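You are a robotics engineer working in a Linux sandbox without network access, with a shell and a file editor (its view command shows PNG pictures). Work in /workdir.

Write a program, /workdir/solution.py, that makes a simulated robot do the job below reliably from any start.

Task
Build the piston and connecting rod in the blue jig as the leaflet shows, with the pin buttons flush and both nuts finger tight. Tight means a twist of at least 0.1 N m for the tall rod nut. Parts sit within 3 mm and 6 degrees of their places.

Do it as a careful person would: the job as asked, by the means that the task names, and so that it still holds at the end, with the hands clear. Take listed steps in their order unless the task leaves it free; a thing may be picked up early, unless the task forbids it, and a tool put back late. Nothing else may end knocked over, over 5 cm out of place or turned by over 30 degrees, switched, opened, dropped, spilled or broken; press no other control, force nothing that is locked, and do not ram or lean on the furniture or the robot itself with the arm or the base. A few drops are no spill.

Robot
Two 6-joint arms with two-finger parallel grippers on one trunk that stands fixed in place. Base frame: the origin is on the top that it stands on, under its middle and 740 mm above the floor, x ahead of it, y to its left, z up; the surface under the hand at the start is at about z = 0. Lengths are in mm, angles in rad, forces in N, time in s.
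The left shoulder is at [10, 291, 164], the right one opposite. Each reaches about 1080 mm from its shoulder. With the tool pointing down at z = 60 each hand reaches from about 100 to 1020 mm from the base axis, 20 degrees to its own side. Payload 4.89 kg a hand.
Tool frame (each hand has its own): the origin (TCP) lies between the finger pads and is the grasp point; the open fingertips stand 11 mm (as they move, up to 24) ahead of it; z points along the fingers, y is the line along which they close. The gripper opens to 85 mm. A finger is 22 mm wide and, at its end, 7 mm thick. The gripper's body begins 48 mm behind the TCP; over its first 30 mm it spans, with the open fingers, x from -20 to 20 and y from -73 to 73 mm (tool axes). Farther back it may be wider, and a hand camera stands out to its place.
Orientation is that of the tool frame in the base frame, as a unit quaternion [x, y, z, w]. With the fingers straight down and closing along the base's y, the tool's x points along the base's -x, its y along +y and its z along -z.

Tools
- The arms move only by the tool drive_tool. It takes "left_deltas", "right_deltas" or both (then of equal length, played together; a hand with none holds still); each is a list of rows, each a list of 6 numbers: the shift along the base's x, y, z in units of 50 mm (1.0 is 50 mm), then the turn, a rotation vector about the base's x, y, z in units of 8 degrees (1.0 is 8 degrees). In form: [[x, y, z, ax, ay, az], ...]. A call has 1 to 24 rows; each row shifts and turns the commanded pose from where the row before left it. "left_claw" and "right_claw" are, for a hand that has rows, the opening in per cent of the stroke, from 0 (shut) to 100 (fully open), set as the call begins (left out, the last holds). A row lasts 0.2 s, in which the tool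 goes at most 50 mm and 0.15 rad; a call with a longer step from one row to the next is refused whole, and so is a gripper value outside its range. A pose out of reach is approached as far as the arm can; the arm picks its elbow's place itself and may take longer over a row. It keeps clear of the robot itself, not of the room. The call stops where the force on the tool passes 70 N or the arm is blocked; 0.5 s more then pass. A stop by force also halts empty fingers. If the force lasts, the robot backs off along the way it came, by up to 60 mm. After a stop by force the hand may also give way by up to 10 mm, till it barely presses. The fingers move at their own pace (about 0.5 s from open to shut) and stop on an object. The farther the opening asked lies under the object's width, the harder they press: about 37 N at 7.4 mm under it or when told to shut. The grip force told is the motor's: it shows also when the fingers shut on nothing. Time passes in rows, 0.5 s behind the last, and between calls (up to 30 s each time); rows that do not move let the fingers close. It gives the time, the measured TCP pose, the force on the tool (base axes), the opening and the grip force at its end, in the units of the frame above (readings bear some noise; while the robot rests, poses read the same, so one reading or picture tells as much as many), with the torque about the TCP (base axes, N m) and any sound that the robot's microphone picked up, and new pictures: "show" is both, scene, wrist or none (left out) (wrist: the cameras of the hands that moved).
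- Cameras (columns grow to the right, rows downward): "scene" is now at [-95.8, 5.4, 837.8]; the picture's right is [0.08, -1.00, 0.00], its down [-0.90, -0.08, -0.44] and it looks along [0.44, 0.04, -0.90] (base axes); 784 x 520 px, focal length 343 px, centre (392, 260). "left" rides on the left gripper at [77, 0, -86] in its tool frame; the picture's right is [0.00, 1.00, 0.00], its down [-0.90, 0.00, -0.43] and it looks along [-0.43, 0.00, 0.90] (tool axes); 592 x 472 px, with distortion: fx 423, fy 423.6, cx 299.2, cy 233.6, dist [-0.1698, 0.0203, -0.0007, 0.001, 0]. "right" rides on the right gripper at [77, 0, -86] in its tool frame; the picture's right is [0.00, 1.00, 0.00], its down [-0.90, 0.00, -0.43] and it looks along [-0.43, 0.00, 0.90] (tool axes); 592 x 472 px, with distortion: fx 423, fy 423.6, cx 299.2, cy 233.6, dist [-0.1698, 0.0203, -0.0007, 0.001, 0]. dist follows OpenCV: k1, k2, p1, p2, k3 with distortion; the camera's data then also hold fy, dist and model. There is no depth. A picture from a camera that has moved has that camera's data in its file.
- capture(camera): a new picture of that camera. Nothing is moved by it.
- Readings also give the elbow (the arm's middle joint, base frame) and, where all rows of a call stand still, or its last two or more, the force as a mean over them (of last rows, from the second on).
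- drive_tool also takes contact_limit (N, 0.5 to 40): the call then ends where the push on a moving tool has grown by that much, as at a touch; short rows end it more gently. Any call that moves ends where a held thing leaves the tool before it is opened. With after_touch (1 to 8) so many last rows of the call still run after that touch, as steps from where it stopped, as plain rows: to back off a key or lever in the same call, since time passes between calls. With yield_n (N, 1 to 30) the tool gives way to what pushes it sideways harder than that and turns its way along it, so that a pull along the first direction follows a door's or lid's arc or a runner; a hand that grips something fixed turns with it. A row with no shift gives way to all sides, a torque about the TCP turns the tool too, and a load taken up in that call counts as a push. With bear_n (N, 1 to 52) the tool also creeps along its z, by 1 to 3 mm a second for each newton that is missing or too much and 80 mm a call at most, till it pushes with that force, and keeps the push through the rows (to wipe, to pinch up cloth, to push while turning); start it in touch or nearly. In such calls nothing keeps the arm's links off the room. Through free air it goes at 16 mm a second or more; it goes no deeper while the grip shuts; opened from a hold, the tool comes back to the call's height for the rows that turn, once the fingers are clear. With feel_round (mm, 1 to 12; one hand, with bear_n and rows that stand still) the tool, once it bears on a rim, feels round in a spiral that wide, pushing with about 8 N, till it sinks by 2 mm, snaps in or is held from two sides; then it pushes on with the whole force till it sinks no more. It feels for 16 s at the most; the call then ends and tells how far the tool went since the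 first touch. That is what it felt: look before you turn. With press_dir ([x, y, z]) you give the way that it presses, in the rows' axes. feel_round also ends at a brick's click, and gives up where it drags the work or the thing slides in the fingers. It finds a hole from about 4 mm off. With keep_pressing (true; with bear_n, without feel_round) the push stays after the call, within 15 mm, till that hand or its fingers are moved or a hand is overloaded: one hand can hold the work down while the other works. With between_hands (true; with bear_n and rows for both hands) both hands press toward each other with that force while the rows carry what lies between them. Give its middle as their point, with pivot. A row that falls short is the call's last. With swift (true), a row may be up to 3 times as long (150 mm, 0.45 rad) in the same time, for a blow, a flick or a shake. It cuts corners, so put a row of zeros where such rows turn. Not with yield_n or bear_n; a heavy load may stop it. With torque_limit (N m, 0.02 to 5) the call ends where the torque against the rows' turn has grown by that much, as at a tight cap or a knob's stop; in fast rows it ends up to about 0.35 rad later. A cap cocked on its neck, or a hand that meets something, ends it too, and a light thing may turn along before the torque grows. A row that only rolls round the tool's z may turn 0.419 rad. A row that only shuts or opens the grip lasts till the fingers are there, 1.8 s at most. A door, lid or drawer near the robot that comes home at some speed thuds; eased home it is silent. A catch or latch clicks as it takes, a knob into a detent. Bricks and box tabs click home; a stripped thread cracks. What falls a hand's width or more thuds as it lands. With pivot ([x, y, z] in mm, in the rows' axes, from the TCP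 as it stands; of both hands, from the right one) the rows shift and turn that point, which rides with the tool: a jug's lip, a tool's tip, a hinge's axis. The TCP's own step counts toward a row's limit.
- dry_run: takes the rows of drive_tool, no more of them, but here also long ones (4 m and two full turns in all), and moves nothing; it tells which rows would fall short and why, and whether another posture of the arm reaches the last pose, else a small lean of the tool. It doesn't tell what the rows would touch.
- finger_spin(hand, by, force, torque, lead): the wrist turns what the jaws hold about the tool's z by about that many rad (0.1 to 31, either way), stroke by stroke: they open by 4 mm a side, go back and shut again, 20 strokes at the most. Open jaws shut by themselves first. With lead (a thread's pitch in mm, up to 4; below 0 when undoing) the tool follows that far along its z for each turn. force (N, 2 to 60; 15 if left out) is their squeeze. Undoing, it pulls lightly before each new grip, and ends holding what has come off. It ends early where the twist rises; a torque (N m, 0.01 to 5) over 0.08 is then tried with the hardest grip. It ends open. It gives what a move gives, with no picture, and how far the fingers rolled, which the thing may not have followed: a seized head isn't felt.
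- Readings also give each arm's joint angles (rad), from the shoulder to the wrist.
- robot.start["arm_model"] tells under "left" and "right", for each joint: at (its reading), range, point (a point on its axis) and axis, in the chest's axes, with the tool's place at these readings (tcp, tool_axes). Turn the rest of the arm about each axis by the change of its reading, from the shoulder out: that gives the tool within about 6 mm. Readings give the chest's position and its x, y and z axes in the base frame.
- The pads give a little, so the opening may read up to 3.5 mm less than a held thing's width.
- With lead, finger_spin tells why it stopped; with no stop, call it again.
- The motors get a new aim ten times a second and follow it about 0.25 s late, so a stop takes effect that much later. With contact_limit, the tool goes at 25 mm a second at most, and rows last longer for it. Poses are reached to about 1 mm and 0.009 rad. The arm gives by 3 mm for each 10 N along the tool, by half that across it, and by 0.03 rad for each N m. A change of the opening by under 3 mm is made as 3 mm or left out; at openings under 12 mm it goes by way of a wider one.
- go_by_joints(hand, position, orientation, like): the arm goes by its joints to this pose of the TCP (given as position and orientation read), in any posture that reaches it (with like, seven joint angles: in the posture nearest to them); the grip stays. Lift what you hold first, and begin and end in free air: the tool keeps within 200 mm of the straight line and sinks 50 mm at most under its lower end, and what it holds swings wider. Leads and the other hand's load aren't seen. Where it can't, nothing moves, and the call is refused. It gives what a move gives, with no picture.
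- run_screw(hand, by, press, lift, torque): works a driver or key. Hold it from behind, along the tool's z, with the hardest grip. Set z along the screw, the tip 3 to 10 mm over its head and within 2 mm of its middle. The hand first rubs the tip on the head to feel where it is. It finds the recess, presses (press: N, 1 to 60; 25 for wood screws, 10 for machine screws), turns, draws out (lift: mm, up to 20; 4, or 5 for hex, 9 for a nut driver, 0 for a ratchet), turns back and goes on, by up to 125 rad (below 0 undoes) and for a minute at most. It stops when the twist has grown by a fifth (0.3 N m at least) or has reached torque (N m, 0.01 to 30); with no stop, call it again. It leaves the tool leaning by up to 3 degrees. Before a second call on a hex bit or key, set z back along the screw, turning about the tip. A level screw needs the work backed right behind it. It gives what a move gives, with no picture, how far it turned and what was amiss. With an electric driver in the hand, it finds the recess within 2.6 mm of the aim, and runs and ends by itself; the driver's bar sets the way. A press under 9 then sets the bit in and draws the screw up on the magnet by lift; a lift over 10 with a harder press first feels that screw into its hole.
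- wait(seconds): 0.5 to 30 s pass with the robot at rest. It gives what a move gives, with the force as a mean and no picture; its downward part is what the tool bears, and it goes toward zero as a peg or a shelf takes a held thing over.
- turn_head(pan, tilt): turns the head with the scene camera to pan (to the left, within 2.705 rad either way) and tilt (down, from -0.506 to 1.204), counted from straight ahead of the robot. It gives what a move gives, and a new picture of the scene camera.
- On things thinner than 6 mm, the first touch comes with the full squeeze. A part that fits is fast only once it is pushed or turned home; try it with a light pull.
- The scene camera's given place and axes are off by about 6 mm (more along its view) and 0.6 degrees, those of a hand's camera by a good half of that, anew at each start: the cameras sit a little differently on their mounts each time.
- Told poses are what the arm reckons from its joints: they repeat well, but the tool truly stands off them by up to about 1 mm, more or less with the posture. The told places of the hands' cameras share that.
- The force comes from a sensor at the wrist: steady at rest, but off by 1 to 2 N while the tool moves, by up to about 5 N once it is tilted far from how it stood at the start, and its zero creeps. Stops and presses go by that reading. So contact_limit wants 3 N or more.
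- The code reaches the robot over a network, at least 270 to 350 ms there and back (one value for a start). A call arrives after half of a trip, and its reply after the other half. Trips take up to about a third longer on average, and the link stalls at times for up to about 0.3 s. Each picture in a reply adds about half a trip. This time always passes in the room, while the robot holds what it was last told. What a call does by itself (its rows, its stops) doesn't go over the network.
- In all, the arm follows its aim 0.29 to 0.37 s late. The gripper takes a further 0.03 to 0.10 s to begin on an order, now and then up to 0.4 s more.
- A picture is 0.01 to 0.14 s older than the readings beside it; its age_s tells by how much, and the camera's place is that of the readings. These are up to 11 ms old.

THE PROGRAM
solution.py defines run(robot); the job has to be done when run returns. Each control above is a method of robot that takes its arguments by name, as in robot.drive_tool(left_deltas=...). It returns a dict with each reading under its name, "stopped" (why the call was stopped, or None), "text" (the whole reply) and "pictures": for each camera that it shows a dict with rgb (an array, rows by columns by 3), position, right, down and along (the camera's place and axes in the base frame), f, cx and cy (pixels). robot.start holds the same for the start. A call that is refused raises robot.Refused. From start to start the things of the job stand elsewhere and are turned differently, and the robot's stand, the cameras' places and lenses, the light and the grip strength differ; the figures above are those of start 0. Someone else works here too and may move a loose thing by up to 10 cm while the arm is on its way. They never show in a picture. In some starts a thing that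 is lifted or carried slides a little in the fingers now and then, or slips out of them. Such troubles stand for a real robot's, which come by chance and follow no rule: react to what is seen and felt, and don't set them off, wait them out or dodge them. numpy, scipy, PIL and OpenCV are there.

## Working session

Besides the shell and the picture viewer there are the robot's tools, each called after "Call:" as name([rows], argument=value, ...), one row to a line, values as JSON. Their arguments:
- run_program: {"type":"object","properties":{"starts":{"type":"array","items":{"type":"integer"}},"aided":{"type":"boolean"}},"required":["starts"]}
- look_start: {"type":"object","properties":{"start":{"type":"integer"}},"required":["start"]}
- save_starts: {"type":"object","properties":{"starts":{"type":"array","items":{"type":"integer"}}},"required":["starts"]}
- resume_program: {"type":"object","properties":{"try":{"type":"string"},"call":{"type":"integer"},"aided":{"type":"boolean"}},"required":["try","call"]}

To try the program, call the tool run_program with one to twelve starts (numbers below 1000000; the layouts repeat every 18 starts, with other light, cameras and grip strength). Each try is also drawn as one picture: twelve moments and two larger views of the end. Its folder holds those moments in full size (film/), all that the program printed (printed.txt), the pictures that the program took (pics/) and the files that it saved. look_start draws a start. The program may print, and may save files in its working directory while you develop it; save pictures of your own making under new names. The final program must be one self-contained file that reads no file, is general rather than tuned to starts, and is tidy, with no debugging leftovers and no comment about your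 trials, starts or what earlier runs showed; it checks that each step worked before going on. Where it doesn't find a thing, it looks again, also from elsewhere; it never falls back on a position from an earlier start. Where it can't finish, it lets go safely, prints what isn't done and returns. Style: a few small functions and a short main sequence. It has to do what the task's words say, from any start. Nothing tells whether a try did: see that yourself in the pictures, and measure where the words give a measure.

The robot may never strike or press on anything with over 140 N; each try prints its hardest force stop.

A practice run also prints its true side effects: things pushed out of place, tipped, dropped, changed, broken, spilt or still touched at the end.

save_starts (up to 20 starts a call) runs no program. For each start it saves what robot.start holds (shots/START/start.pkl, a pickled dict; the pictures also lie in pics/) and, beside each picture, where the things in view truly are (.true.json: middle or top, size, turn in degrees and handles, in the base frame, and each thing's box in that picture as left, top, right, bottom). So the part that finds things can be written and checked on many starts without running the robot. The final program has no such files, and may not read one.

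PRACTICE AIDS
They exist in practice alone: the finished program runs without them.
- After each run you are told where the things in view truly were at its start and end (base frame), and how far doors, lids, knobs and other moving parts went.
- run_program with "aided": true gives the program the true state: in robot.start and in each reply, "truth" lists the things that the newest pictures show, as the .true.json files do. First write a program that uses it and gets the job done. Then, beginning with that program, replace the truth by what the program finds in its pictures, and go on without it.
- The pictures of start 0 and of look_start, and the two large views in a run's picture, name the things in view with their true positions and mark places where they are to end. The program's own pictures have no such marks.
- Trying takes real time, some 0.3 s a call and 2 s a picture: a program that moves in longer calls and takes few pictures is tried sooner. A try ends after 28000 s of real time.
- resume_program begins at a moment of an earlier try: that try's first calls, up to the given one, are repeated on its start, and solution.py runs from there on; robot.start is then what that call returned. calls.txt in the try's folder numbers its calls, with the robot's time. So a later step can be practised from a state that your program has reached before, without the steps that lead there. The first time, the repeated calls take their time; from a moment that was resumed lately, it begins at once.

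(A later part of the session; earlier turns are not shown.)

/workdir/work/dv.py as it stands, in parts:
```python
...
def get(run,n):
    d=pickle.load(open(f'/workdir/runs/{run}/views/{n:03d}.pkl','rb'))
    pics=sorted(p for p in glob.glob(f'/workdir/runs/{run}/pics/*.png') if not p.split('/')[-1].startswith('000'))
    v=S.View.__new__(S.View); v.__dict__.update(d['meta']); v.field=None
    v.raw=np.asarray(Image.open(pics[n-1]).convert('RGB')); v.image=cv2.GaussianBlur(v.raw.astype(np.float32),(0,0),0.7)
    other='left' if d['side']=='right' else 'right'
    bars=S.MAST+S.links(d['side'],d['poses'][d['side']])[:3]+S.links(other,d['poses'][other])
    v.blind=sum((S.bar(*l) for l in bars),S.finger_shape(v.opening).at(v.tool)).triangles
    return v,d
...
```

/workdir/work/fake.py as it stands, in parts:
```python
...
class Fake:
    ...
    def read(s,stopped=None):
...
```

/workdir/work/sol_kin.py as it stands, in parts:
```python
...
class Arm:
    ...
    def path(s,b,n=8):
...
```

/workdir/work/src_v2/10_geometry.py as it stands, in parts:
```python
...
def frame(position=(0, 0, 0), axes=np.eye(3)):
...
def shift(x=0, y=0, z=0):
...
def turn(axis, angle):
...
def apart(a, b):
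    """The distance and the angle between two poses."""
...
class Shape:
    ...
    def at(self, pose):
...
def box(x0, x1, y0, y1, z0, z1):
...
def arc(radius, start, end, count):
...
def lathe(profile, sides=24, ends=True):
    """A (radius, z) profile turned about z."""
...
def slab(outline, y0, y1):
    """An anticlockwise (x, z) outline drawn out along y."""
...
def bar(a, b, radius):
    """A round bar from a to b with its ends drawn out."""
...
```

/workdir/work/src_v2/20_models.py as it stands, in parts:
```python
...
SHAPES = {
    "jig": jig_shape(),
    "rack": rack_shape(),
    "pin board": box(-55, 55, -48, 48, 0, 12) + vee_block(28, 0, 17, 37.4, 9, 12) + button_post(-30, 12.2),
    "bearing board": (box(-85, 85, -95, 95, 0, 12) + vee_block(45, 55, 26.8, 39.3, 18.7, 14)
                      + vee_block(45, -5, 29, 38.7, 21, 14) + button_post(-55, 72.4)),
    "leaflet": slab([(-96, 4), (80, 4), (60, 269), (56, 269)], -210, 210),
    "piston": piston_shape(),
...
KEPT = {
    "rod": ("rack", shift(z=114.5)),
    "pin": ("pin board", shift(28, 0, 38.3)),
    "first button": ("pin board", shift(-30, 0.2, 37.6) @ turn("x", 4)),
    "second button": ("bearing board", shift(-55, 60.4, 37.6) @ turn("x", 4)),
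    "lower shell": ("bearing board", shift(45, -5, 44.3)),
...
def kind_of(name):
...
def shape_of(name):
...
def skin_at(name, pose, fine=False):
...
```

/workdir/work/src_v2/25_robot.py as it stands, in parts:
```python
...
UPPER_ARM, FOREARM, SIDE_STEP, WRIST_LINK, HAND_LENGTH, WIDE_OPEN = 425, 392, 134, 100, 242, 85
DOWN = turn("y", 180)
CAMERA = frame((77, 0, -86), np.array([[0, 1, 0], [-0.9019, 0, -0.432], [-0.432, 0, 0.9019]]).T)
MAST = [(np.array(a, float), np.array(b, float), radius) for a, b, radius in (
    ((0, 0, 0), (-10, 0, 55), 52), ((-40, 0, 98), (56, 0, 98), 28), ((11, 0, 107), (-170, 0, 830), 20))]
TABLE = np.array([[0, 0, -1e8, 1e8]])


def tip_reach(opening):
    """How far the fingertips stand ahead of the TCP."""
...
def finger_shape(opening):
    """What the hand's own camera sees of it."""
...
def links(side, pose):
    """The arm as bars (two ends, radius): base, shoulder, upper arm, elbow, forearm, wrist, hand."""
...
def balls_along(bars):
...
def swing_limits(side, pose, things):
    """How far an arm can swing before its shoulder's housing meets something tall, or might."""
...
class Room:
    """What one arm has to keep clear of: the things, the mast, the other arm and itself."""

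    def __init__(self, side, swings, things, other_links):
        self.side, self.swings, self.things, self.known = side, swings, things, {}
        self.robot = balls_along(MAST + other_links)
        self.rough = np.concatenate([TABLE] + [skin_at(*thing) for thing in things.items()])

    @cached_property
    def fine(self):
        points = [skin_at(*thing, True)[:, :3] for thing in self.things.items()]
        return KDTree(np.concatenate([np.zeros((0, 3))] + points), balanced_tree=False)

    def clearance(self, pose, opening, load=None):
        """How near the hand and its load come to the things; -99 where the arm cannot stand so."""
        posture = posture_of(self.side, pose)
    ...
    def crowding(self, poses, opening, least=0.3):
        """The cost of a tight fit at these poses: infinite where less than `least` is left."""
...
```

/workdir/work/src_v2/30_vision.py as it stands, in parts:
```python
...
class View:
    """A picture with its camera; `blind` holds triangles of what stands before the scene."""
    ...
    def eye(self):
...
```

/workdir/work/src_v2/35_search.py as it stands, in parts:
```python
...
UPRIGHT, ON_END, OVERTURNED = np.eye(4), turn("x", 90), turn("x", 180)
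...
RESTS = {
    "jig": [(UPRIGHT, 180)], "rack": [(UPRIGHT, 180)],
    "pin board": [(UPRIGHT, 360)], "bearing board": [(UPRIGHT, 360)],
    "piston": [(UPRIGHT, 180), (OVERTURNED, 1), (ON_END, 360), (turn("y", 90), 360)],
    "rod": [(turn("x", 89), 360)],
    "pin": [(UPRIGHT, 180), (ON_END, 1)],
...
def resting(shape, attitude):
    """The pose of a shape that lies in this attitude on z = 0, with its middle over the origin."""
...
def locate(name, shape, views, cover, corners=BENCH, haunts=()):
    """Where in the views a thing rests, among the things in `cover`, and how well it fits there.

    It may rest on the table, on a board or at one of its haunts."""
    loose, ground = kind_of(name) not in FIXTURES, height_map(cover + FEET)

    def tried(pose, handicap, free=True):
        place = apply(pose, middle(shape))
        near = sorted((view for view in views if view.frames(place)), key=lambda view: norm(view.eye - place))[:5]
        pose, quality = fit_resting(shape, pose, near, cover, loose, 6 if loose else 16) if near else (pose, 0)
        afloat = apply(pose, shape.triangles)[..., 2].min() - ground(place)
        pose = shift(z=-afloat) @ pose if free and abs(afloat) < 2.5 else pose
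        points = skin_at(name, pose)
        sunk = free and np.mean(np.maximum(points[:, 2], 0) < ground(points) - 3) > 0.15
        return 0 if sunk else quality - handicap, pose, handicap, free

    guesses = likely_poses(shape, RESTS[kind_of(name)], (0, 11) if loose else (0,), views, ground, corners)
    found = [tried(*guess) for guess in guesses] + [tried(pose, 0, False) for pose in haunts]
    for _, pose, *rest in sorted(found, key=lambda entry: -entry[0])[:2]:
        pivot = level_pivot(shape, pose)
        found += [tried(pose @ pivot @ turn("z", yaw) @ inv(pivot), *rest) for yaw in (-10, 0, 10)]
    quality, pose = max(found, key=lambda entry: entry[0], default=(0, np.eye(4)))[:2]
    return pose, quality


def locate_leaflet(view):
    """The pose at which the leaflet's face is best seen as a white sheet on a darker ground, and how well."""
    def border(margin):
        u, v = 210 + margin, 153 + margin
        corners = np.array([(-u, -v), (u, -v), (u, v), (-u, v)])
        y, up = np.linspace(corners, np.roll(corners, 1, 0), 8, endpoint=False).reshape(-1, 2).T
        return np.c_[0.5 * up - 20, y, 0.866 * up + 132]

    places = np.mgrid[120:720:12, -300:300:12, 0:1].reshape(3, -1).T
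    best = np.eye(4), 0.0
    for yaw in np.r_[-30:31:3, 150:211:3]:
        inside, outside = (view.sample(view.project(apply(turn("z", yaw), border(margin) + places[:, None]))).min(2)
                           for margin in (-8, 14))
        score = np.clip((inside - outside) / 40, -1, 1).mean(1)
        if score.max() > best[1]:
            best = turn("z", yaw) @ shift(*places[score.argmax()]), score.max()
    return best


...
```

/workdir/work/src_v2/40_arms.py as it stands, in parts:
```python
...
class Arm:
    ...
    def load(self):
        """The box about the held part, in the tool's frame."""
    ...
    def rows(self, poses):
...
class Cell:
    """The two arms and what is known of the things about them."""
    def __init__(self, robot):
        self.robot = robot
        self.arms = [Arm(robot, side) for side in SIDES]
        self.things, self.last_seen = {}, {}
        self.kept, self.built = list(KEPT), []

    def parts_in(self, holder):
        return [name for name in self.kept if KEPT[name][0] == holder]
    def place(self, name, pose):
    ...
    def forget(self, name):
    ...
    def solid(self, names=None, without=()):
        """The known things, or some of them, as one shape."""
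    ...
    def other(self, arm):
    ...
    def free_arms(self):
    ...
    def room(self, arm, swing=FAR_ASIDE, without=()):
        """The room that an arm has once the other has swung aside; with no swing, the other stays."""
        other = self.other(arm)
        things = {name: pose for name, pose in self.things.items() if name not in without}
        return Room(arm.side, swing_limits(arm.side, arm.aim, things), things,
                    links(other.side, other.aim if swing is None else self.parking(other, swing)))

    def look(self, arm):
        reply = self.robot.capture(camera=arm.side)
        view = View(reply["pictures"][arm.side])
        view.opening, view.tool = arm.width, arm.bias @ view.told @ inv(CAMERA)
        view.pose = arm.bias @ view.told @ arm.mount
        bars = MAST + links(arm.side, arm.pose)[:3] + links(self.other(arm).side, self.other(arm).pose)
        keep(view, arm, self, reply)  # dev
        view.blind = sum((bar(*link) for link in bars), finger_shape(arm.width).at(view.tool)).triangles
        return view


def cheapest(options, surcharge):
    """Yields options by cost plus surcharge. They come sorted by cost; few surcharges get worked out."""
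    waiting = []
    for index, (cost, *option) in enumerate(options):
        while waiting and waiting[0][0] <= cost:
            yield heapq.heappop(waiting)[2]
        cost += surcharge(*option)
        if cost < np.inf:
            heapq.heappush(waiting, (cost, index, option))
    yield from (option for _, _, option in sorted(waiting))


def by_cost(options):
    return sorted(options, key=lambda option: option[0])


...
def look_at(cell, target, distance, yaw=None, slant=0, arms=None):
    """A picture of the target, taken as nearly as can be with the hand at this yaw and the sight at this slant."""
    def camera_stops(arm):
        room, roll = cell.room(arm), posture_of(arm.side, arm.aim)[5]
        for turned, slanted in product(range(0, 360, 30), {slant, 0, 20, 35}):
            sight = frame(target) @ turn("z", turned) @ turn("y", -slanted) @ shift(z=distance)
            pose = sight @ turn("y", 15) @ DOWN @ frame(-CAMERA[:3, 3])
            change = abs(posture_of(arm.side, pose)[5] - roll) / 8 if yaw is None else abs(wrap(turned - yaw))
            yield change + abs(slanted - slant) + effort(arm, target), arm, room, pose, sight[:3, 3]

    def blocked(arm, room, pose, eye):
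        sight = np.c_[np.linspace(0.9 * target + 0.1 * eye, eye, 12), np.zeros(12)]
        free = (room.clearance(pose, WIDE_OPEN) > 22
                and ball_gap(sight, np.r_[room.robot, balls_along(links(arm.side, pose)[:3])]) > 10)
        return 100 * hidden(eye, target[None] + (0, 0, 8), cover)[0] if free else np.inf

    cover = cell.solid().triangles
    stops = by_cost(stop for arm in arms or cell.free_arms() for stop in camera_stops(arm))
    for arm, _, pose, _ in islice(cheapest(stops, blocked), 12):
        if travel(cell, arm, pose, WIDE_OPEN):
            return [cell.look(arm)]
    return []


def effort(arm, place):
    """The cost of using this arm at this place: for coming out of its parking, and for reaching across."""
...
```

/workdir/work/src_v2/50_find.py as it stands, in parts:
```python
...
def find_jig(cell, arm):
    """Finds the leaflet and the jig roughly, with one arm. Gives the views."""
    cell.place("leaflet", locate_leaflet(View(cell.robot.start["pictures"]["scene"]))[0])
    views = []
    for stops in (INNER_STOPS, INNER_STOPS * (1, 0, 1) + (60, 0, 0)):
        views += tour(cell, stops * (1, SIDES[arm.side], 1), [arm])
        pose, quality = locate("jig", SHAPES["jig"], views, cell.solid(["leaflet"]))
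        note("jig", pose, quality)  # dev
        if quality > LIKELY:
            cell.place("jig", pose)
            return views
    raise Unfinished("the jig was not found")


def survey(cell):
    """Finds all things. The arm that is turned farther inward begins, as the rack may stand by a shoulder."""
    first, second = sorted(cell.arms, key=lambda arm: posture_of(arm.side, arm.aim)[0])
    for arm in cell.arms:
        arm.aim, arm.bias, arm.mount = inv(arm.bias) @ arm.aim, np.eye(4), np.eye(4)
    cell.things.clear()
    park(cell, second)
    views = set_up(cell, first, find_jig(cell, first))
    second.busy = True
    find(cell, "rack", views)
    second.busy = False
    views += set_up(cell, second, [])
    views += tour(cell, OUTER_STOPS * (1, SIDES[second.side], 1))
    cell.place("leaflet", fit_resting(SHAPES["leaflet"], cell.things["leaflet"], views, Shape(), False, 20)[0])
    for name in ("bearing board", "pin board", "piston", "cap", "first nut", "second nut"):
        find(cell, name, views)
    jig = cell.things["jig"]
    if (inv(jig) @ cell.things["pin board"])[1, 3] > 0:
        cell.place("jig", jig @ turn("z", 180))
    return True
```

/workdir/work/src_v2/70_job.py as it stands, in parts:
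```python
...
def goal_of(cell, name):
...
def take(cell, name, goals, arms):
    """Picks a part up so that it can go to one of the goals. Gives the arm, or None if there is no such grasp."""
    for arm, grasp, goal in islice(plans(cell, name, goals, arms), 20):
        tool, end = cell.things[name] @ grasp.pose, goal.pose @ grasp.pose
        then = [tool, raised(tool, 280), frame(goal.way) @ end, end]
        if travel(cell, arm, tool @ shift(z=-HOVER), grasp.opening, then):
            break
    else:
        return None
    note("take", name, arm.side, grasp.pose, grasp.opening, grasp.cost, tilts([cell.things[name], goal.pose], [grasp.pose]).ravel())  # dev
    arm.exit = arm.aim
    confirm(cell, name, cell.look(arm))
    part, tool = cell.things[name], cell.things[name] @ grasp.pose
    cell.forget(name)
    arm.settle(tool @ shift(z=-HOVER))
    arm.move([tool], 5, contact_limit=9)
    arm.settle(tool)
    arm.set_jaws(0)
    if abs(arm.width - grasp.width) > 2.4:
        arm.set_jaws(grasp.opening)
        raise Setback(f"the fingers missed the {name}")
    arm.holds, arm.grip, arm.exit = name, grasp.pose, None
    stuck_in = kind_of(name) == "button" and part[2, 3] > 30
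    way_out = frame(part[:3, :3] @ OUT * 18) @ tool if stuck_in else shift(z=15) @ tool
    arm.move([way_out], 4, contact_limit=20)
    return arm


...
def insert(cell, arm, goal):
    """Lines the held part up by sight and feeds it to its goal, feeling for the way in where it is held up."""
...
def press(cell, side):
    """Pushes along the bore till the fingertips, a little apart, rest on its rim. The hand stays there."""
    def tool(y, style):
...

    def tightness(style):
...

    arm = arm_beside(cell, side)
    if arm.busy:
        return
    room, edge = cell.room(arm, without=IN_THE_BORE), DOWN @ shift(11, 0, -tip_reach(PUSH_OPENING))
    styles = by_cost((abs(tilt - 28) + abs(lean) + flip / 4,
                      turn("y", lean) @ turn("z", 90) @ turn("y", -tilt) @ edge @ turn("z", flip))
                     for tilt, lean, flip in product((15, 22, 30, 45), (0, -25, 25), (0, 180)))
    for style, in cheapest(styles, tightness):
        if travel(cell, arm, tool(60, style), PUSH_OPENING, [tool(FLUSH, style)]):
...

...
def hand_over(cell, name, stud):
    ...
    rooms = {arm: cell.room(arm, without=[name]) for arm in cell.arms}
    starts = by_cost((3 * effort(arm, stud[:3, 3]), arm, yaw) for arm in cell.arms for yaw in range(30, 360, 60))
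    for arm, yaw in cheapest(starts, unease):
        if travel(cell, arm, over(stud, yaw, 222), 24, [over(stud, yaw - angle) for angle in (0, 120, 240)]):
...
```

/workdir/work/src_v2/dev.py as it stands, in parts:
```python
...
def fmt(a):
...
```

View /workdir/work/m.png

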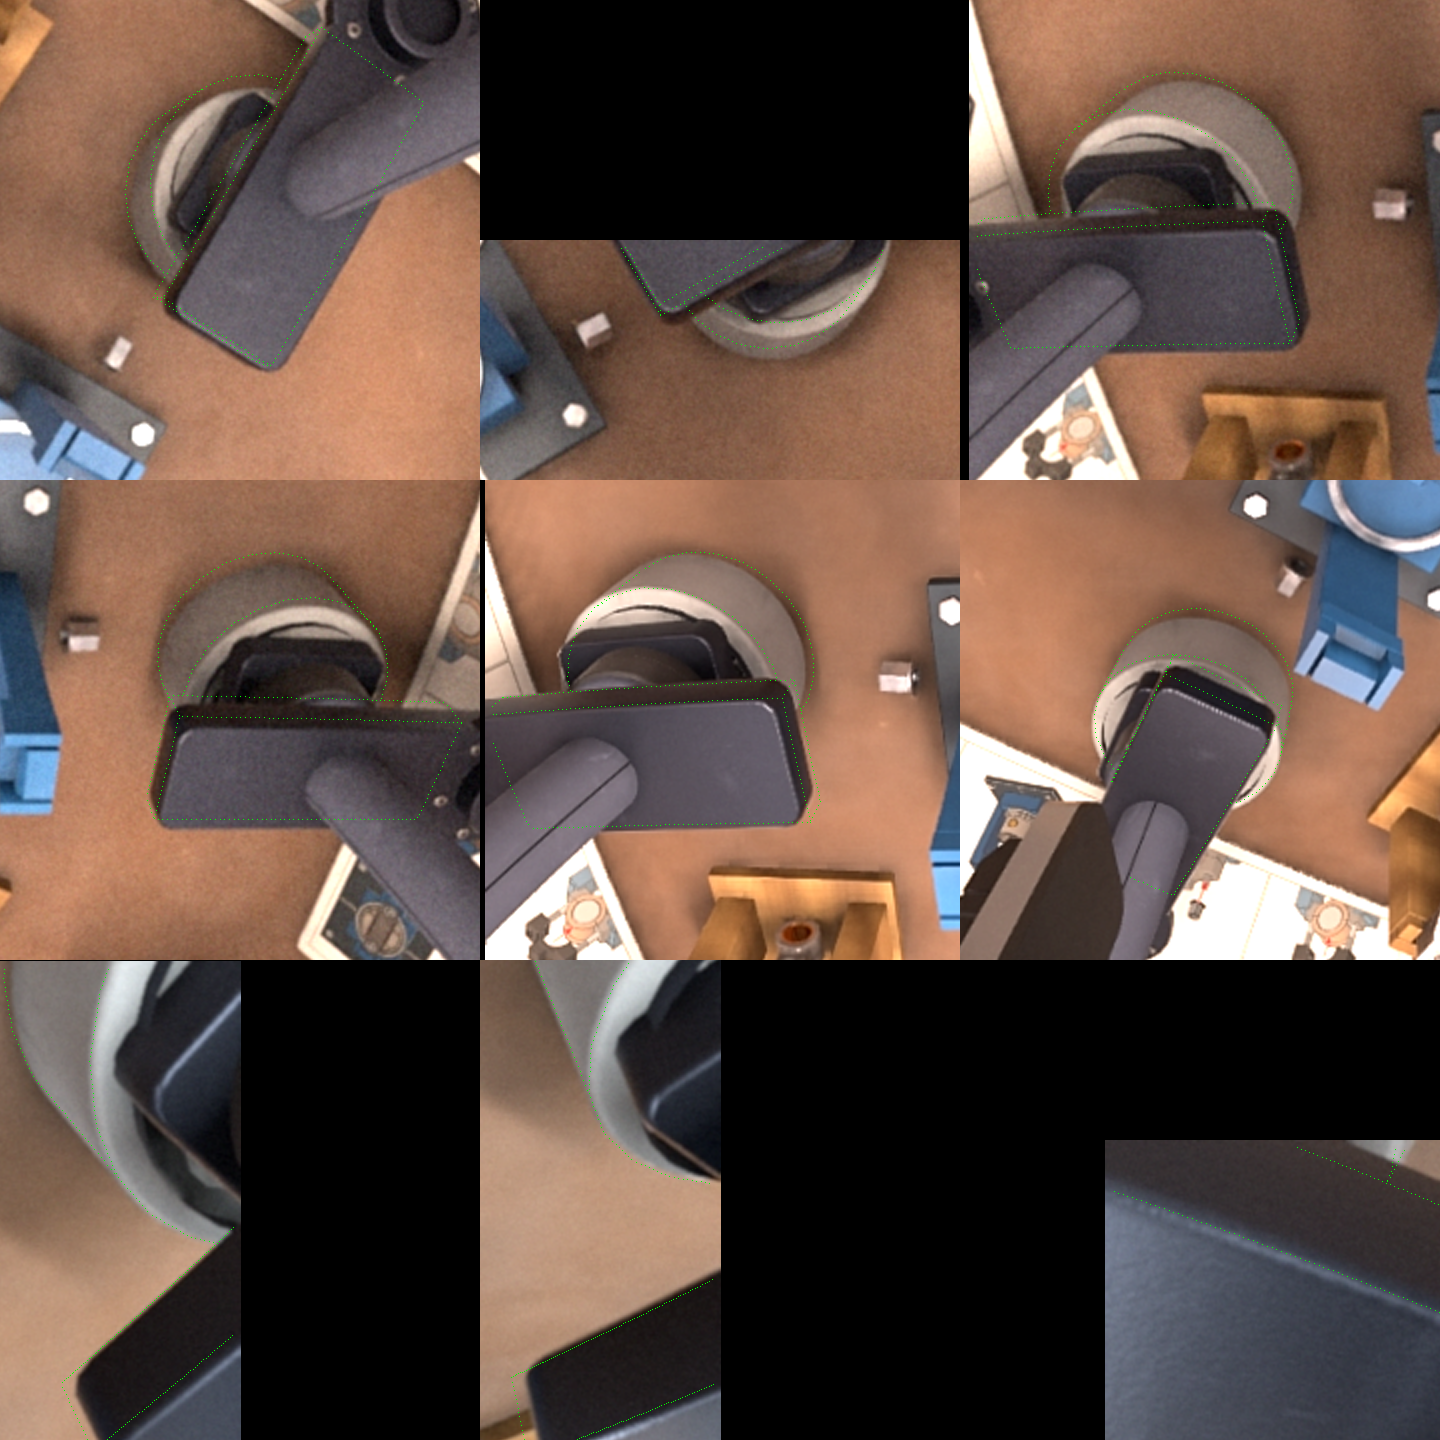

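```bash
cd /workdir; python3 - <<'E'
import re
def sub(path, a, b, n=1):
    s=open(path).read(); assert s.count(a)>=1, (path,a); assert n==0 or s.count(a)==n,(path,a,s.count(a)); open(path,'w').write(s.replace(a,b))
sub('src/20_models.py','''    "leaflet": slab(''','''    "stand": lathe([(50, 0), (50, 48), (36, 50), (36, 92)]) + box(-130, 74, -27, 27, 92, 108),
    "leaflet": slab(''')
sub('src/25_robot.py','''MAST = [(np.array(a, float), np.array(b, float), radius) for a, b, radius in (
    ((0, 0, 0), (-10, 0, 55), 52), ((-40, 0, 98), (56, 0, 98), 28), ((11, 0, 107), (-170, 0, 830), 20))]
TABLE = np.array([[0, 0, -1e8, 1e8]])
''','''MAST = (np.array([11.0, 0, 107]), np.array([-170.0, 0, 830]), 20)
HUGE = 1e8
TABLE = np.array([[0, 0, -HUGE, HUGE]])
''')
sub('src/25_robot.py','''    """What one arm has to keep clear of: the things, the mast, the other arm and itself."""

    def __init__(self, side, swings, things, other_links):
        self.side, self.swings, self.things, self.known = side, swings, things, {}
        self.robot = balls_along(MAST + other_links)
        self.rough = np.concatenate([TABLE] + [skin_at(*thing) for thing in things.items()])
''','''    """What one arm has to keep clear of: the things, the wall behind the leaflet, the mast and the other arm."""

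    def __init__(self, side, things, swings, other_links):
        self.side, self.things, self.swings, self.known = side, {"stand": np.eye(4), **things}, swings, {}
        leaflet = things["leaflet"][0, 3]
        wall = (leaflet + np.sign(leaflet) * (120 + HUGE), 0, 0, HUGE)
        self.bounds = np.r_[[wall], balls_along([MAST] + other_links)]
        self.rough = np.concatenate([TABLE] + [skin_at(*thing) for thing in self.things.items()])
''')
sub('src/25_robot.py','self.robot','self.bounds',0)
sub('src/40_arms.py','Room(arm.side, swing_limits(arm.side, arm.aim, things), things,','Room(arm.side, things, swing_limits(arm.side, arm.aim, things),')
sub('src/40_arms.py','room.robot','room.bounds')
sub('src/40_arms.py','''        bars = MAST + links(arm.side, arm.pose)[:3] + links(self.other(arm).side, self.other(arm).pose)
''','''        bars = [MAST] + links(arm.side, arm.pose)[:3] + links(self.other(arm).side, self.other(arm).pose)
''')
sub('src/40_arms.py','''        view.blind = sum((bar(*link) for link in bars), finger_shape(arm.width).at(view.tool)).triangles
''','''        fingers = finger_shape(arm.width).at(view.tool)
        view.blind = sum((bar(*link) for link in bars), SHAPES["stand"] + fingers).triangles
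''')
sub('src/40_arms.py','''    """Yields options by cost plus surcharge. They come sorted by cost; few surcharges get worked out."""
    waiting = []
    for index, (cost, *option) in enumerate(options):
        while waiting and waiting[0][0] <= cost:
            yield heapq.heappop(waiting)[2]
        cost += surcharge(*option)
        if cost < np.inf:
            heapq.heappush(waiting, (cost, index, option))
    yield from (option for _, _, option in sorted(waiting))


def by_cost(options):
    return sorted(options, key=lambda option: option[0])
''','''    """Yields options (cost, ...) by their cost plus a surcharge, of which it works out as few as it can."""
    waiting = []
    for index, (cost, *option) in enumerate(sorted(options, key=lambda option: option[0])):
        while waiting and waiting[0][0] <= cost:
            yield heapq.heappop(waiting)[2]
        cost += surcharge(*option) if cost < np.inf else 0
        if cost < np.inf:
            heapq.heappush(waiting, (cost, index, (cost, *option)))
    yield from (option for _, _, option in sorted(waiting))
''')
sub('src/40_arms.py','''    cover = cell.solid().triangles
    stops = by_cost(stop for arm in arms or cell.free_arms() for stop in camera_stops(arm))
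    for arm, _, pose, _ in islice''','''    cover = (cell.solid() + SHAPES["stand"]).triangles
    stops = (stop for arm in arms or cell.free_arms() for stop in camera_stops(arm))
    for _, arm, _, pose, _ in islice''')
sub('src/50_find.py','''    cell.place("leaflet", locate_leaflet(View(cell.robot.start["pictures"]["scene"]))[0])
    views = []''','''    views = []''')
sub('src/50_find.py','"""Finds the leaflet and the jig roughly','"""Finds the jig roughly')
sub('src/50_find.py','''    cell.things.clear()
''','''    cell.things.clear()
    cell.place("leaflet", locate_leaflet(View(cell.robot.start["pictures"]["scene"])))
''')
sub('src/35_search.py','on a darker ground, and how well."""','on a darker ground."""')
sub('src/35_search.py','''            best = turn("z", yaw) @ shift(*places[score.argmax()]), score.max()
    return best
''','''            best = turn("z", yaw) @ shift(*places[score.argmax()]), score.max()
    return best[0]
''')
sub('src/35_search.py','for yaw in (-10, 0, 10)]','for yaw in (-10, 0, 10, 180)]')
sub('src/70_job.py','''    styles = by_cost((abs(tilt - 28) + abs(lean) + flip / 4,
                      turn("y", lean) @ turn("z", 90) @ turn("y", -tilt) @ edge @ turn("z", flip))
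                     for tilt, lean, flip in product((15, 22, 30, 45), (0, -25, 25), (0, 180)))
    for style, in cheapest''','''    styles = ((abs(tilt - 28) + abs(lean) + flip / 4,
               turn("y", lean) @ turn("z", 90) @ turn("y", -tilt) @ edge @ turn("z", flip))
              for tilt, lean, flip in product((15, 22, 30, 45), (0, -25, 25), (0, 180)))
    for _, style in cheapest''')
sub('src/70_job.py','''    starts = by_cost((3 * effort(arm, stud[:3, 3]), arm, yaw) for arm in cell.arms for yaw in range(30, 360, 60))
    for arm, yaw in cheapest''','''    starts = ((3 * effort(arm, stud[:3, 3]), arm, yaw) for arm in cell.arms for yaw in range(30, 360, 60))
    for _, arm, yaw in cheapest''')
sub('src/70_job.py','islice(plans(cell, name, goals, arms), 20)','islice(plans(cell, name, goals, arms), 30)')
sub('src/70_job.py','''tilts([cell.things[name], goal.pose], [grasp.pose]).ravel())''','''tilts([cell.things[name], goal.pose], [grasp], 180).ravel())''')
sub('work/dv.py','bars=S.MAST+','bars=[S.MAST]+')
E
cat > src/60_plan.py <<'E'


# ---------------------------------------------------------------- choosing grasps

# A grasp is the tool's pose in a part's frame, with the part's width there and the opening to come with.
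Grasp = namedtuple("Grasp", "pose width opening cost")
# A goal is a pose for a part, the way from there to where it sets out, and the things to take sight on.
Goal = namedtuple("Goal", "pose way guides cost")

HOVER, SPARE, MOST_TILT, SEATING_TILT = 40, 8, 56, 33
HALF_TURNS = [UPRIGHT, turn("z", 180)]
ROLLS = [turn("y", angle) for angle in range(0, 360, 30)]
ROUND_ABOUT = {"pin": 1, "button": 1, "gauge": 1, "nut": 2}
SYMMETRIES = {"piston": HALF_TURNS, "rod": HALF_TURNS, "shell": HALF_TURNS, "cap": HALF_TURNS, "button": ROLLS,
              "pin": [a @ b for a in HALF_TURNS for b in ROLLS], "gauge": [a @ b for a in HALF_TURNS for b in ROLLS],
              "nut": [turn("z", angle) for angle in range(0, 360, 60)]}


def pinch(point, yaw, width, depths, offsets=(0,), cost=0, lean=0):
    """Yields the grasps all round a closing line, which runs along y unless it is turned by `yaw` or `lean`.

    The tips go past the point by one of the depths (the deeper, the more sliding the grasp outlasts),
    and the pads are set off to the side by one of the offsets."""
    line = frame(point) @ turn("z", yaw) @ turn("x", lean) @ DOWN
    for swing, depth, offset, flip in product(range(0, 360, 15), depths, offsets, HALF_TURNS):
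        pose = line @ turn("y", swing) @ shift(offset, 0, depth - tip_reach(width)) @ flip
        for spare, extra in ((14, 0), (7, 10)):
            yield Grasp(pose, width, min(width + spare, WIDE_OPEN), cost + extra + abs(offset) + 3 * (depths[0] - depth))


PINCHES = {
    "piston": [((0, 0, z), yaw, 56, (16, 8), (0,), abs(yaw) / 2) for z in (38, 12) for yaw in (0, -20, 20, -55, 55, 90)],
    "rod": [((0, 0, 12), 90, 64.8, (9,)), ((0, 0, -10), 90, 74, (3,), (0, -8, 8), 20)],
    "pin": [((0, -14.5, 0), 90, 14, (9,), (-7, 7)), ((0, -13, 0), 90, 14, (4,), (-7, 7), 20)],
    "button": [((0, 0.7, 0), 90, 14, (7,), (-8.5, 8.5)), ((0, 1.2, 0), 90, 14, (2.5,), (-8.5, 8.5), 20)],
    "shell": [((x, 0, z), 0, 25.2, (9, 2.2), (0, -7, 7), abs(x)) for x, z in arc(20, 210, 330, 5)],
    "gauge": [((0, 0, 0), 0, 26, (5,)), ((0, -6, 0), 90, 33.4, (4,), (0, -7, 7), 30)],
    "cap": [((0, 0, 10), 90, 73.4, (7, 3), (0, -8, 8)), ((0, 0, 14), 90, 73.4, (3,), (-4, 4), 20),
            ((0, 0, 29), 0, 20, (4,), (0,), 10), ((0, 0, 31), 0, 20, (4,), (0, -7, 7), 18),
            ((0, 0, 25.1), 0, 19.3, (6,), (0,), 20, 90)],
    "nut": [((0, 0, 11.5), 0, 13, (7.5, 4), (0, -7, 7)), ((0, 0, 10), 90, 15, (3, 0), (0, -7, 7), 60),
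            *(((0, 0, 10), yaw, 14, (0.5,), (0, -7, 7), 100) for yaw in (-12, 12))],
}


@cache
def grasps_of(kind):
    grasps = (grasp._replace(pose=same @ grasp.pose)
              for way in PINCHES[kind] for grasp in pinch(*way) for same in SYMMETRIES[kind])
    return list({(np.round(grasp.pose * 20).astype(int).tobytes(), grasp.opening): grasp for grasp in grasps}.values())


def variants(name, goals):
    """The goals in all turns in which the part looks the same."""
    return [goal._replace(pose=goal.pose @ same) for goal in goals for same in SYMMETRIES[kind_of(name)]]


def tilts(parts, grasps, most):
    """The tool's tilt for each pose of a part and each grasp; infinite if too much, or if a tip meets the table."""
    x, y, z, height = np.einsum("mi,nij->jmn", np.array(parts)[:, 2], [grasp.pose for grasp in grasps])
    width = np.array([grasp.width for grasp in grasps])
    lowest = height + z * tip_reach(width) - 11 * abs(x) - (width / 2 + 7.5) * abs(y)
    angles = np.degrees(np.arccos(np.clip(-z, -1, 1)))
    return np.where((angles < most) & (lowest > -1), angles, np.inf)


def goal_costs(part, goals, grasps, slack=0):
    """For each goal and each grasp, the cost of taking a part there, leaving aside what is in the way."""
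    most = [[slack + (SEATING_TILT if goal.guides else MOST_TILT)] for goal in goals]
    return (tilts([goal.pose for goal in goals], grasps, most)
            + [[goal.cost + 0.05 * apart(part, goal.pose)[1]] for goal in goals])


def taking_cost(room, tool, grasp):
    hover = tool @ shift(z=-HOVER)
    return room.crowding([tool, tool @ shift(z=-15), hover, shift(z=60) @ hover], grasp.opening)


def putting_cost(room, goal, grip, width, least=0.3):
    tool = goal.pose @ grip
    way_in = [frame(share * goal.way) @ tool for share in (0, 1, 0.5, 0.2)]
    way_out = [tool, tool @ shift(z=-HOVER), shift(z=60) @ tool @ shift(z=-HOVER)]
    cost = room.crowding(way_in, width, least)
    return cost + room.crowding(way_out, min(width + SPARE, WIDE_OPEN), least) if cost < np.inf else cost


def best_goals(room, goals, costs, grasp, least=0.3):
    """Yields the goals that a grasp serves, each with its whole cost, the best first."""
    options = [(costs[index], goals[index]) for index in np.argsort(costs)[:40]]
    return cheapest(options, lambda goal: putting_cost(room, goal, grasp.pose, grasp.width, least))


def plans(cell, name, goals, arms):
    """Yields arm, grasp and goal by which a part can be taken to a goal: the best first, and no two alike."""
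    def surcharge(arm, grasp, costs):
        tool, (room, cleared) = part @ grasp.pose, rooms[arm]
        if taking_cost(room, tool, grasp) + cleared.crowding([tool], grasp.width) == np.inf:
            return np.inf
        putting = next(best_goals(cleared, goals, costs, grasp), [np.inf])[0] - costs.min()
        return taking_cost(room, tool, grasp) + cleared.crowding([tool], grasp.width) + putting

    part, goals, grasps = cell.things[name], variants(name, goals), grasps_of(kind_of(name))
    taking = [(tilt + grasp.cost, grasp) for tilt, grasp in zip(tilts([part], grasps, MOST_TILT)[0], grasps) if tilt < np.inf]
    putting = goal_costs(part, goals, [grasp for _, grasp in taking]).T
    options = ((cost + costs.min() + effort(arm, part[:3, 3]), arm, grasp, costs)
               for (cost, grasp), costs in zip(taking, putting) for arm in arms)
    rooms, offered = {arm: (cell.room(arm), cell.room(arm, without=[name])) for arm in arms}, set()
    for _, arm, grasp, costs in cheapest(options, surcharge):
        for _, goal in islice(best_goals(rooms[arm][1], goals, costs, grasp), 2):
            likeness = arm, np.round(np.array([part, goal.pose]) @ grasp.pose * (3, 3, 3, 0.02)).astype(int).tobytes()
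            if likeness not in offered:
                offered.add(likeness)
                yield arm, grasp, goal


def placings(cell, arm, goals):
    """Yields the goals that the held part can be taken to, the best first."""
    goals, grasp = variants(arm.holds, goals), Grasp(arm.grip, arm.width, arm.width, 0)
    costs = goal_costs(arm.pose @ inv(arm.grip), goals, [grasp], slack=4)[:, 0]
    return (goal for _, goal in best_goals(cell.room(arm), goals, costs, grasp, -1))


def spare_goals(cell, name, final):
    """Places to set a part down at, in order to take it anew: the better, the more it lies as it finally shall.

    Their costs hold some chance, so that a second attempt differs from the first."""
    kind, shape = kind_of(name), shape_of(name)
    spots = np.mgrid[150:411:20, -330:331:20].reshape(2, -1).T
    taken = np.concatenate([skin_at(*thing)[:, :2] for thing in cell.things.items() if thing[0] != name])
    free = cdist(spots, taken).min(1) - norm(np.ptp(shape.triangles, axis=(0, 1))) / 2
    costs = np.where(free > 15, 2000 / np.clip(free, 15, 70) + 0.1 * norm(spots - (330, 0), axis=1), np.inf)
    goals = []
    for _ in range(5):
        spot, cost = spots[costs.argmin()], costs.min()
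        costs[norm(spots - spot, axis=1) < 90] = np.inf
        for (attitude, period), yaw in product(RESTS[kind], range(0, 360, 30)):
            upward = max((attitude @ same)[2, :3] @ final.pose[2, :3] for same in SYMMETRIES[kind])
            if yaw < period or period == 1:
                goals.append(Goal(shift(*spot) @ turn("z", yaw) @ resting(shape, attitude), np.array([0, 0, 25]), [],
                                  cost + 2.5 * np.degrees(np.arccos(np.clip(upward, -1, 1))) + cell.chance.uniform(0, 15)))
    if name in KEPT and kind != "button" and KEPT[name][0] in cell.things:
        holder, seat = KEPT[name]
        goals.append(Goal(cell.things[holder] @ seat, np.array([0, 0, 115 if kind == "rod" else 35]), [holder], 0))
    return [goal for goal in goals if goal.cost < np.inf]
E
python3 - <<'E'
p='/workdir/src/40_arms.py'; s=open(p).read()
s=s.replace('''        self.kept, self.built = list(KEPT), []
''','''        self.kept, self.built = list(KEPT), []
        self.chance = np.random.default_rng(0)
''');open(p,'w').write(s)
E
src/build.sh dev; export OMP_NUM_THREADS=1 OPENBLAS_NUM_THREADS=1; cd work; (timeout 560 python3 fake.py 1 5 12 2 7 > a.txt 2>&1 &) ; timeout 560 python3 fake.py 14 15 11 0 8 > b.txt 2>&1; sleep 20; cat a.txt b.txt
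```

```text
1834 solution.py
Still running in the background as job /tmp/bash_jobs.1000/60d267825ba1 (pid 5181).
```

```bash
cd /workdir/work; sleep 10; cat a.txt b.txt; cat t_plan.py t_plan2.py
```

```text
Setback: the second nut cannot be taken
Setback: the second nut cannot be taken
Setback: the second nut cannot be taken
Setback: the second nut cannot be taken
Setback: the second nut cannot be taken
Setback: the second nut cannot be taken
Setback: the second nut cannot be taken
Setback: the second nut cannot be taken
Setback: the second nut cannot be taken
Setback: the second nut cannot be taken
Setback: the second nut cannot be taken
Setback: the second nut cannot be taken
Stopped, as all attempts failed. Not done: second nut, pressing the buttons flush again.
1 cpu 109 sim 478 piston:r c0 t0/0 rod:r c0 t0/0 pin:r c7 t33/15 1butto:l c28 t11/29 1butto:l c28 t1/15 2butto:l c28 t19/15 lower :l c24 t15/15 gauge:l c0 t0/0 upper :l c20 t15/15 cap:l c0 t0/0 1nut:l c17 t0/0 the second nut cannot be taken the second nut cannot be taken the second nut cannot be taken the second nut cannot be taken the second nut cannot be taken the second nut cannot be taken the second nut cannot be taken the second nut cannot be taken the second nut cannot be taken the second nut cannot be taken the second nut cannot be taken the second nut cannot be taken all attempts failed
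5 cpu 118 sim 680 piston:r c0 t0/0 rod:r c0 t0/0 pin:l c7 t15/15 1butto:l c28 t35/15 2butto:r c28 t35/15 lower :r c24 t0/0 gauge:r c0 t0/0 upper :r c20 t0/0 cap:r c20 t0/0 cap:r c0 t0/0 cap:l c24 t45/45 cap:l c0 t0/0 1nut:l c17 t15/15 2nut:l c17 t0/0
14 cpu 108 sim 628 piston:r c0 t0/0 rod:l c0 t0/0 pin:l c7 t15/15 1butto:l c28 t35/15 2butto:r c28 t35/15 lower :r c24 t0/0 gauge:r c0 t0/0 upper :r c20 t0/0 cap:r c20 t15/15 cap:r c24 t45/45 cap:r c0 t0/0 1nut:r c17 t0/0 2nut:r c17 t15/15
import sys,pickle,time,numpy as np
sys.argv,args=sys.argv[:1],sys.argv[1:]
sys.path.insert(0,'/workdir/work'); import fake; from fake import S,inv
ORDER=["piston","rod","pin","first button","second button","lower shell","gauge","upper shell","cap","first nut","second nut"]
def setup(i,name):
    cell=S.Cell(fake.Fake()); things=pickle.load(open(f'/workdir/work/things{i}.pkl','rb'))
    if (inv(things['jig'])@things['pin board'])[1,3]>0: things['jig']=things['jig']@S.turn('z',180)
    for n,p in things.items(): cell.place(n,p)
    for n in ORDER[:ORDER.index(name)]:
        cell.forget(n); g=S.goal_of(cell,n).pose
        if n=='pin': g=g@S.shift(0,21)
        if 'button' in n: g=g@S.shift(0,6)
        cell.place(n,g); cell.built.append(n)
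    return cell
def explain(cell,name,goals,arm,top=25):
    part,goals=cell.things[name],S.variants(name,goals); grasps=S.grasps_of(S.kind_of(name))
    a=S.tilts([part],[g.pose for g in grasps])[0]; b=S.tilts([g.pose for g in goals],[g.pose for g in grasps])
    r0,r1=cell.room(arm),cell.room(arm,without=[name]); rows=[]
    for k,g in enumerate(grasps):
        if a[k]<np.inf and b[:,k].min()<np.inf: rows.append((g.cost+a[k]+b[:,k].min(),k))
    for c,k in sorted(rows)[:top]:
        g=grasps[k]; tool=part@g.pose
        src=min(r0.clearance(tool,g.opening),r1.clearance(tool,g.width))
        dst=max(min(r1.clearance(goals[j].pose@g.pose,w) for w in (g.width,min(85,g.width+8))) for j in np.argsort(b[:,k])[:6] if b[j,k]<np.inf)
        print('c%.0f'%g.cost,'w',g.width,g.opening,'tilt %.0f/%.0f'%(a[k],b[:,k].min()),S.fmt(g.pose),'src %.1f dst %.1f'%(src,dst))
if __name__=='__main__':
    cell=setup(int(args[0]),args[1]); print(S.fmt(cell.things[args[1]]))
    explain(cell,args[1],[S.goal_of(cell,args[1])],cell.arms[int(args[2])],int(args[3]))
import sys; a=sys.argv[1:]; sys.path.insert(0,'/workdir/work'); from t_plan import *
cell=setup(int(a[0]),a[1]); goals=S.spare_goals(cell,a[1],S.goal_of(cell,a[1]))
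print(len(goals), sorted({(tuple(g.pose[:2,3].round(-1)),round(g.cost)) for g in goals},key=lambda x:x[1])[:8])
t=time.time(); p=next(S.plans(cell,a[1],goals,cell.arms),None); print('plan',p and (p[0].side,S.fmt(p[1].pose),p[1][1:],S.fmt(p[2].pose),p[2].cost),time.time()-t)
explain(cell,a[1],goals,cell.arms[int(a[2])],int(a[3]))
```

```bash
cd /workdir/work; ps aux --sort=-%cpu | head -5; nproc; cat > t_plan.py <<'E'
import sys,pickle,time,numpy as np
sys.argv,args=sys.argv[:1],sys.argv[1:]
sys.path.insert(0,'/workdir/work'); import fake; from fake import S,inv
ORDER=["piston","rod","pin","first button","second button","lower shell","gauge","upper shell","cap","first nut","second nut"]
def setup(i,name):
    cell=S.Cell(fake.Fake()); things=pickle.load(open(f'/workdir/work/things{i}.pkl','rb'))
    if (inv(things['jig'])@things['pin board'])[1,3]>0: things['jig']=things['jig']@S.turn('z',180)
    for n,p in things.items(): cell.place(n,p)
    for n in ORDER[:ORDER.index(name)]:
        cell.forget(n); g=S.goal_of(cell,n).pose
        if n=='pin': g=g@S.shift(0,21)
        if 'button' in n: g=g@S.shift(0,6)
        cell.place(n,g); cell.built.append(n)
    return cell
def explain(cell,name,goals,arm,top=25):
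    part,goals=cell.things[name],S.variants(name,goals); grasps=S.grasps_of(S.kind_of(name))
    a=S.tilts([part],grasps,S.MOST_TILT)[0]; b=S.goal_costs(part,goals,grasps)
    r0,r1=cell.room(arm),cell.room(arm,without=[name]); rows=[]
    for k,g in enumerate(grasps):
        if a[k]<np.inf and b[:,k].min()<np.inf:
            tool=part@g.pose; src=min(r0.clearance(tool,g.opening),r1.clearance(tool,g.width)); rows.append((-round(src,1),g.cost+a[k]+b[:,k].min(),k))
    print(len(rows))
    for src,c,k in sorted(rows)[:top]:
        g=grasps[k]; tool=part@g.pose; hover=tool@S.shift(z=-S.HOVER)
        dst=max(min(r1.clearance(goals[j].pose@g.pose,w) for w in (g.width,min(85,g.width+8))) for j in np.argsort(b[:,k])[:10] if b[j,k]<np.inf)
        print('c%.0f'%g.cost,'tot %.0f'%c,'w',g.width,g.opening,'tilt %.0f'%a[k],S.fmt(tool),'src %.1f dst %.1f'%(-src,dst),[round(r0.clearance(p,g.opening),1) for p in (tool@S.shift(z=-15),hover,S.shift(z=60)@hover)])
if __name__=='__main__':
    cell=setup(int(args[0]),args[1]); print(S.fmt(cell.things[args[1]]))
    goals=[S.goal_of(cell,args[1])]
    if len(args)>4: goals=S.spare_goals(cell,args[1],goals[0])
    t=time.time(); p=next(S.plans(cell,args[1],goals,cell.arms),None); print('plan',p and (p[0].side,S.fmt(p[1].pose),p[1][1:],S.fmt(p[2].pose),p[2].cost),time.time()-t)
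    explain(cell,args[1],goals,cell.arms[int(args[2])],int(args[3]))
E
export OMP_NUM_THREADS=1 OPENBLAS_NUM_THREADS=1; time python3 t_plan.py 1 "second nut" 0 10 spare; python3 t_plan.py 1 "second nut" 1 6 spare
```

```text
USER       PID %CPU %MEM    VSZ   RSS TTY      STAT START   TIME COMMAND
root        51  1.8  0.0      0     0 ?        S    13:29   6:33 [kswapd0]
root         1  0.3  0.3  66256 13444 ?        S<Ll 13:29   1:11 /process_api --firecracker-init --addr 0.0.0.0:2024 --max-ws-buffer-size 32768 --block-local-connections --log-vsock-port 5002 --control-vsock-port 5001 --listen-vsock-port 2024 --tcp-readiness-only --auth-required
root      3355  0.3  0.0      0     0 ?        I    16:12   0:36 [kdamond.0]
2
[82.9 -9.2 8.5 | 79.2 68.5 59.6]
plan None 2.3920717239379883
224
c107 tot 426 w 14 28 tilt 20 [90.0 -2.8 30.6 | 161.8 -9.9 -13.2] src -4.6 dst 0.8 [np.float64(-3.0), np.float64(-3.0), np.float64(7.7)]
c117 tot 436 w 14 21 tilt 20 [90.0 -2.8 30.6 | 161.8 -9.9 -13.2] src -4.6 dst 0.8 [np.float64(-3.0), np.float64(-3.0), np.float64(7.4)]
c100 tot 419 w 14 28 tilt 20 [96.9 -3.7 29.7 | 161.8 -9.9 -13.2] src -6.3 dst -0.2 [np.float64(-8.3), np.float64(-10.0), np.float64(4.8)]
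c110 tot 429 w 14 21 tilt 20 [96.9 -3.7 29.7 | 161.8 -9.9 -13.2] src -6.3 dst -0.2 [np.float64(-8.3), np.float64(-10.0), np.float64(4.5)]
c107 tot 426 w 14 28 tilt 20 [103.7 -4.7 28.7 | 161.8 -9.9 -13.2] src -11.5 dst -1.2 [np.float64(-14.0), np.float64(-17.0), np.float64(2.9)]
c117 tot 436 w 14 21 tilt 20 [103.7 -4.7 28.7 | 161.8 -9.9 -13.2] src -11.5 dst -1.2 [np.float64(-14.0), np.float64(-17.0), np.float64(2.5)]
c107 tot 426 w 14 28 tilt 20 [87.9 -17.4 30.6 | -160.7 13.4 9.4] src -14.3 dst 0.8 [np.float64(-9.9), np.float64(-3.0), np.float64(7.4)]
c117 tot 436 w 14 21 tilt 20 [87.9 -17.4 30.6 | -160.7 13.4 9.4] src -14.3 dst 0.8 [np.float64(-9.9), np.float64(-3.0), np.float64(4.8)]
c107 tot 445 w 14 28 tilt 29 [96.5 -3.4 30.7 | 159.5 -13.1 -34.3] src -19.7 dst -0.2 [np.float64(-19.6), np.float64(-19.4), np.float64(-10.9)]
c107 tot 445 w 14 28 tilt 29 [96.5 -3.4 30.7 | -12.6 -153.9 22.6] src -19.7 dst -0.2 [np.float64(-19.6), np.float64(-19.4), np.float64(-10.9)]
[82.9 -9.2 8.5 | 79.2 68.5 59.6]
plan None 3.6793906688690186
224
c107 tot 426 w 14 28 tilt 20 [90.0 -2.8 30.6 | 161.8 -9.9 -13.2] src -4.6 dst 0.8 [np.float64(-3.0), np.float64(-3.0), np.float64(7.7)]
c117 tot 436 w 14 21 tilt 20 [90.0 -2.8 30.6 | 161.8 -9.9 -13.2] src -4.6 dst 0.8 [np.float64(-3.0), np.float64(-3.0), np.float64(7.4)]
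c100 tot 419 w 14 28 tilt 20 [96.9 -3.7 29.7 | 161.8 -9.9 -13.2] src -6.3 dst -0.2 [np.float64(-8.3), np.float64(-10.0), np.float64(4.8)]
c110 tot 429 w 14 21 tilt 20 [96.9 -3.7 29.7 | 161.8 -9.9 -13.2] src -6.3 dst -0.2 [np.float64(-8.3), np.float64(-10.0), np.float64(4.5)]
c107 tot 426 w 14 28 tilt 20 [103.7 -4.7 28.7 | 161.8 -9.9 -13.2] src -11.5 dst -1.2 [np.float64(-14.0), np.float64(-17.0), np.float64(2.9)]
c117 tot 436 w 14 21 tilt 20 [103.7 -4.7 28.7 | 161.8 -9.9 -13.2] src -11.5 dst -1.2 [np.float64(-14.0), np.float64(-17.0), np.float64(2.5)]
real	0m6.080s
user	0m5.606s
sys	0m0.458s
```

```bash
cd /workdir/work; export OMP_NUM_THREADS=1 OPENBLAS_NUM_THREADS=1; python3 - <<'E'
import sys,pickle; sys.path.insert(0,'/workdir')
from solution import *
for i,c,yaw in ((1,(95,-12),-96),(12,(139,-64),-88),(15,(185,21),-85)):
    t=pickle.load(open(f'things{i}.pkl','rb'))
    n=min(('first nut','second nut'),key=lambda n:t[n][2,2]); print(n,fmt(t[n]),fmt(t['jig']))
    t[n]=shift(*c)@turn('z',yaw)@resting(SHAPES['nut'],turn('x',98)); print(fmt(t[n]))
    pickle.dump(t,open(f'things{i}.pkl','wb'))
E
python3 t_plan.py 1 "second nut" 0 10 spare; free -m
```

```text
second nut [82.9 -9.2 8.5 | 79.2 68.5 59.6] [176.0 -29.0 0.0 | 0.0 0.0 -0.0]
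[102.5 -12.8 8.6 | 71.9 -79.9 -69.4]
second nut [129.6 -62.6 8.6 | 76.2 73.5 63.9] [222.6 -68.7 0.0 | -0.0 -0.0 0.0]
[146.5 -63.7 8.6 | 76.2 -73.5 -63.9]
second nut [177.2 20.0 8.3 | 77.5 71.4 64.8] [274.6 -22.1 0.0 | -0.0 -0.0 179.6]
[192.5 21.7 8.6 | 77.7 -71.2 -61.9]
[102.5 -12.8 8.6 | 71.9 -79.9 -69.4]
plan None 3.299631118774414
224
c100 tot 417 w 14 28 tilt 19 [96.4 -5.0 29.9 | 161.8 -13.6 -11.2] src -3.9 dst 0.1 [np.float64(-4.9), np.float64(-6.0), np.float64(6.5)]
c110 tot 427 w 14 21 tilt 19 [96.4 -5.0 29.9 | 161.8 -13.6 -11.2] src -3.9 dst 0.1 [np.float64(-4.9), np.float64(-6.0), np.float64(6.3)]
c107 tot 424 w 14 28 tilt 19 [89.6 -3.7 30.7 | 161.8 -13.6 -11.2] src -7.6 dst 0.9 [np.float64(-6.6), np.float64(-0.3), np.float64(6.5)]
c117 tot 434 w 14 21 tilt 19 [89.6 -3.7 30.7 | 161.8 -13.6 -11.2] src -7.6 dst 0.9 [np.float64(-6.6), np.float64(-0.1), np.float64(6.2)]
c107 tot 424 w 14 28 tilt 19 [103.3 -6.2 29.1 | 161.8 -13.6 -11.2] src -10.5 dst -0.6 [np.float64(-11.2), np.float64(-13.0), np.float64(3.4)]
c117 tot 434 w 14 21 tilt 19 [103.3 -6.2 29.1 | 161.8 -13.6 -11.2] src -10.5 dst -0.6 [np.float64(-11.2), np.float64(-13.0), np.float64(3.0)]
c107 tot 424 w 14 28 tilt 19 [88.0 -19.0 30.7 | -161.8 3.4 8.6] src -15.2 dst 0.9 [np.float64(-13.3), np.float64(-1.9), np.float64(6.5)]
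c117 tot 434 w 14 21 tilt 19 [88.0 -19.0 30.7 | -161.8 3.4 8.6] src -15.2 dst 0.9 [np.float64(-13.3), np.float64(-1.9), np.float64(5.6)]
c107 tot 442 w 14 28 tilt 28 [96.0 -4.6 30.9 | -16.3 -155.0 22.1] src -16.9 dst -0.1 [np.float64(-18.9), np.float64(-20.2), np.float64(-7.1)]
c107 tot 442 w 14 28 tilt 28 [96.0 -4.6 30.9 | 160.0 -16.8 -32.5] src -16.9 dst -0.1 [np.float64(-18.9), np.float64(-20.2), np.float64(-7.1)]
               total        used        free      shared  buff/cache   available
Mem:            3984         371        3476          13         358        3613
Swap:              0           0           0
```

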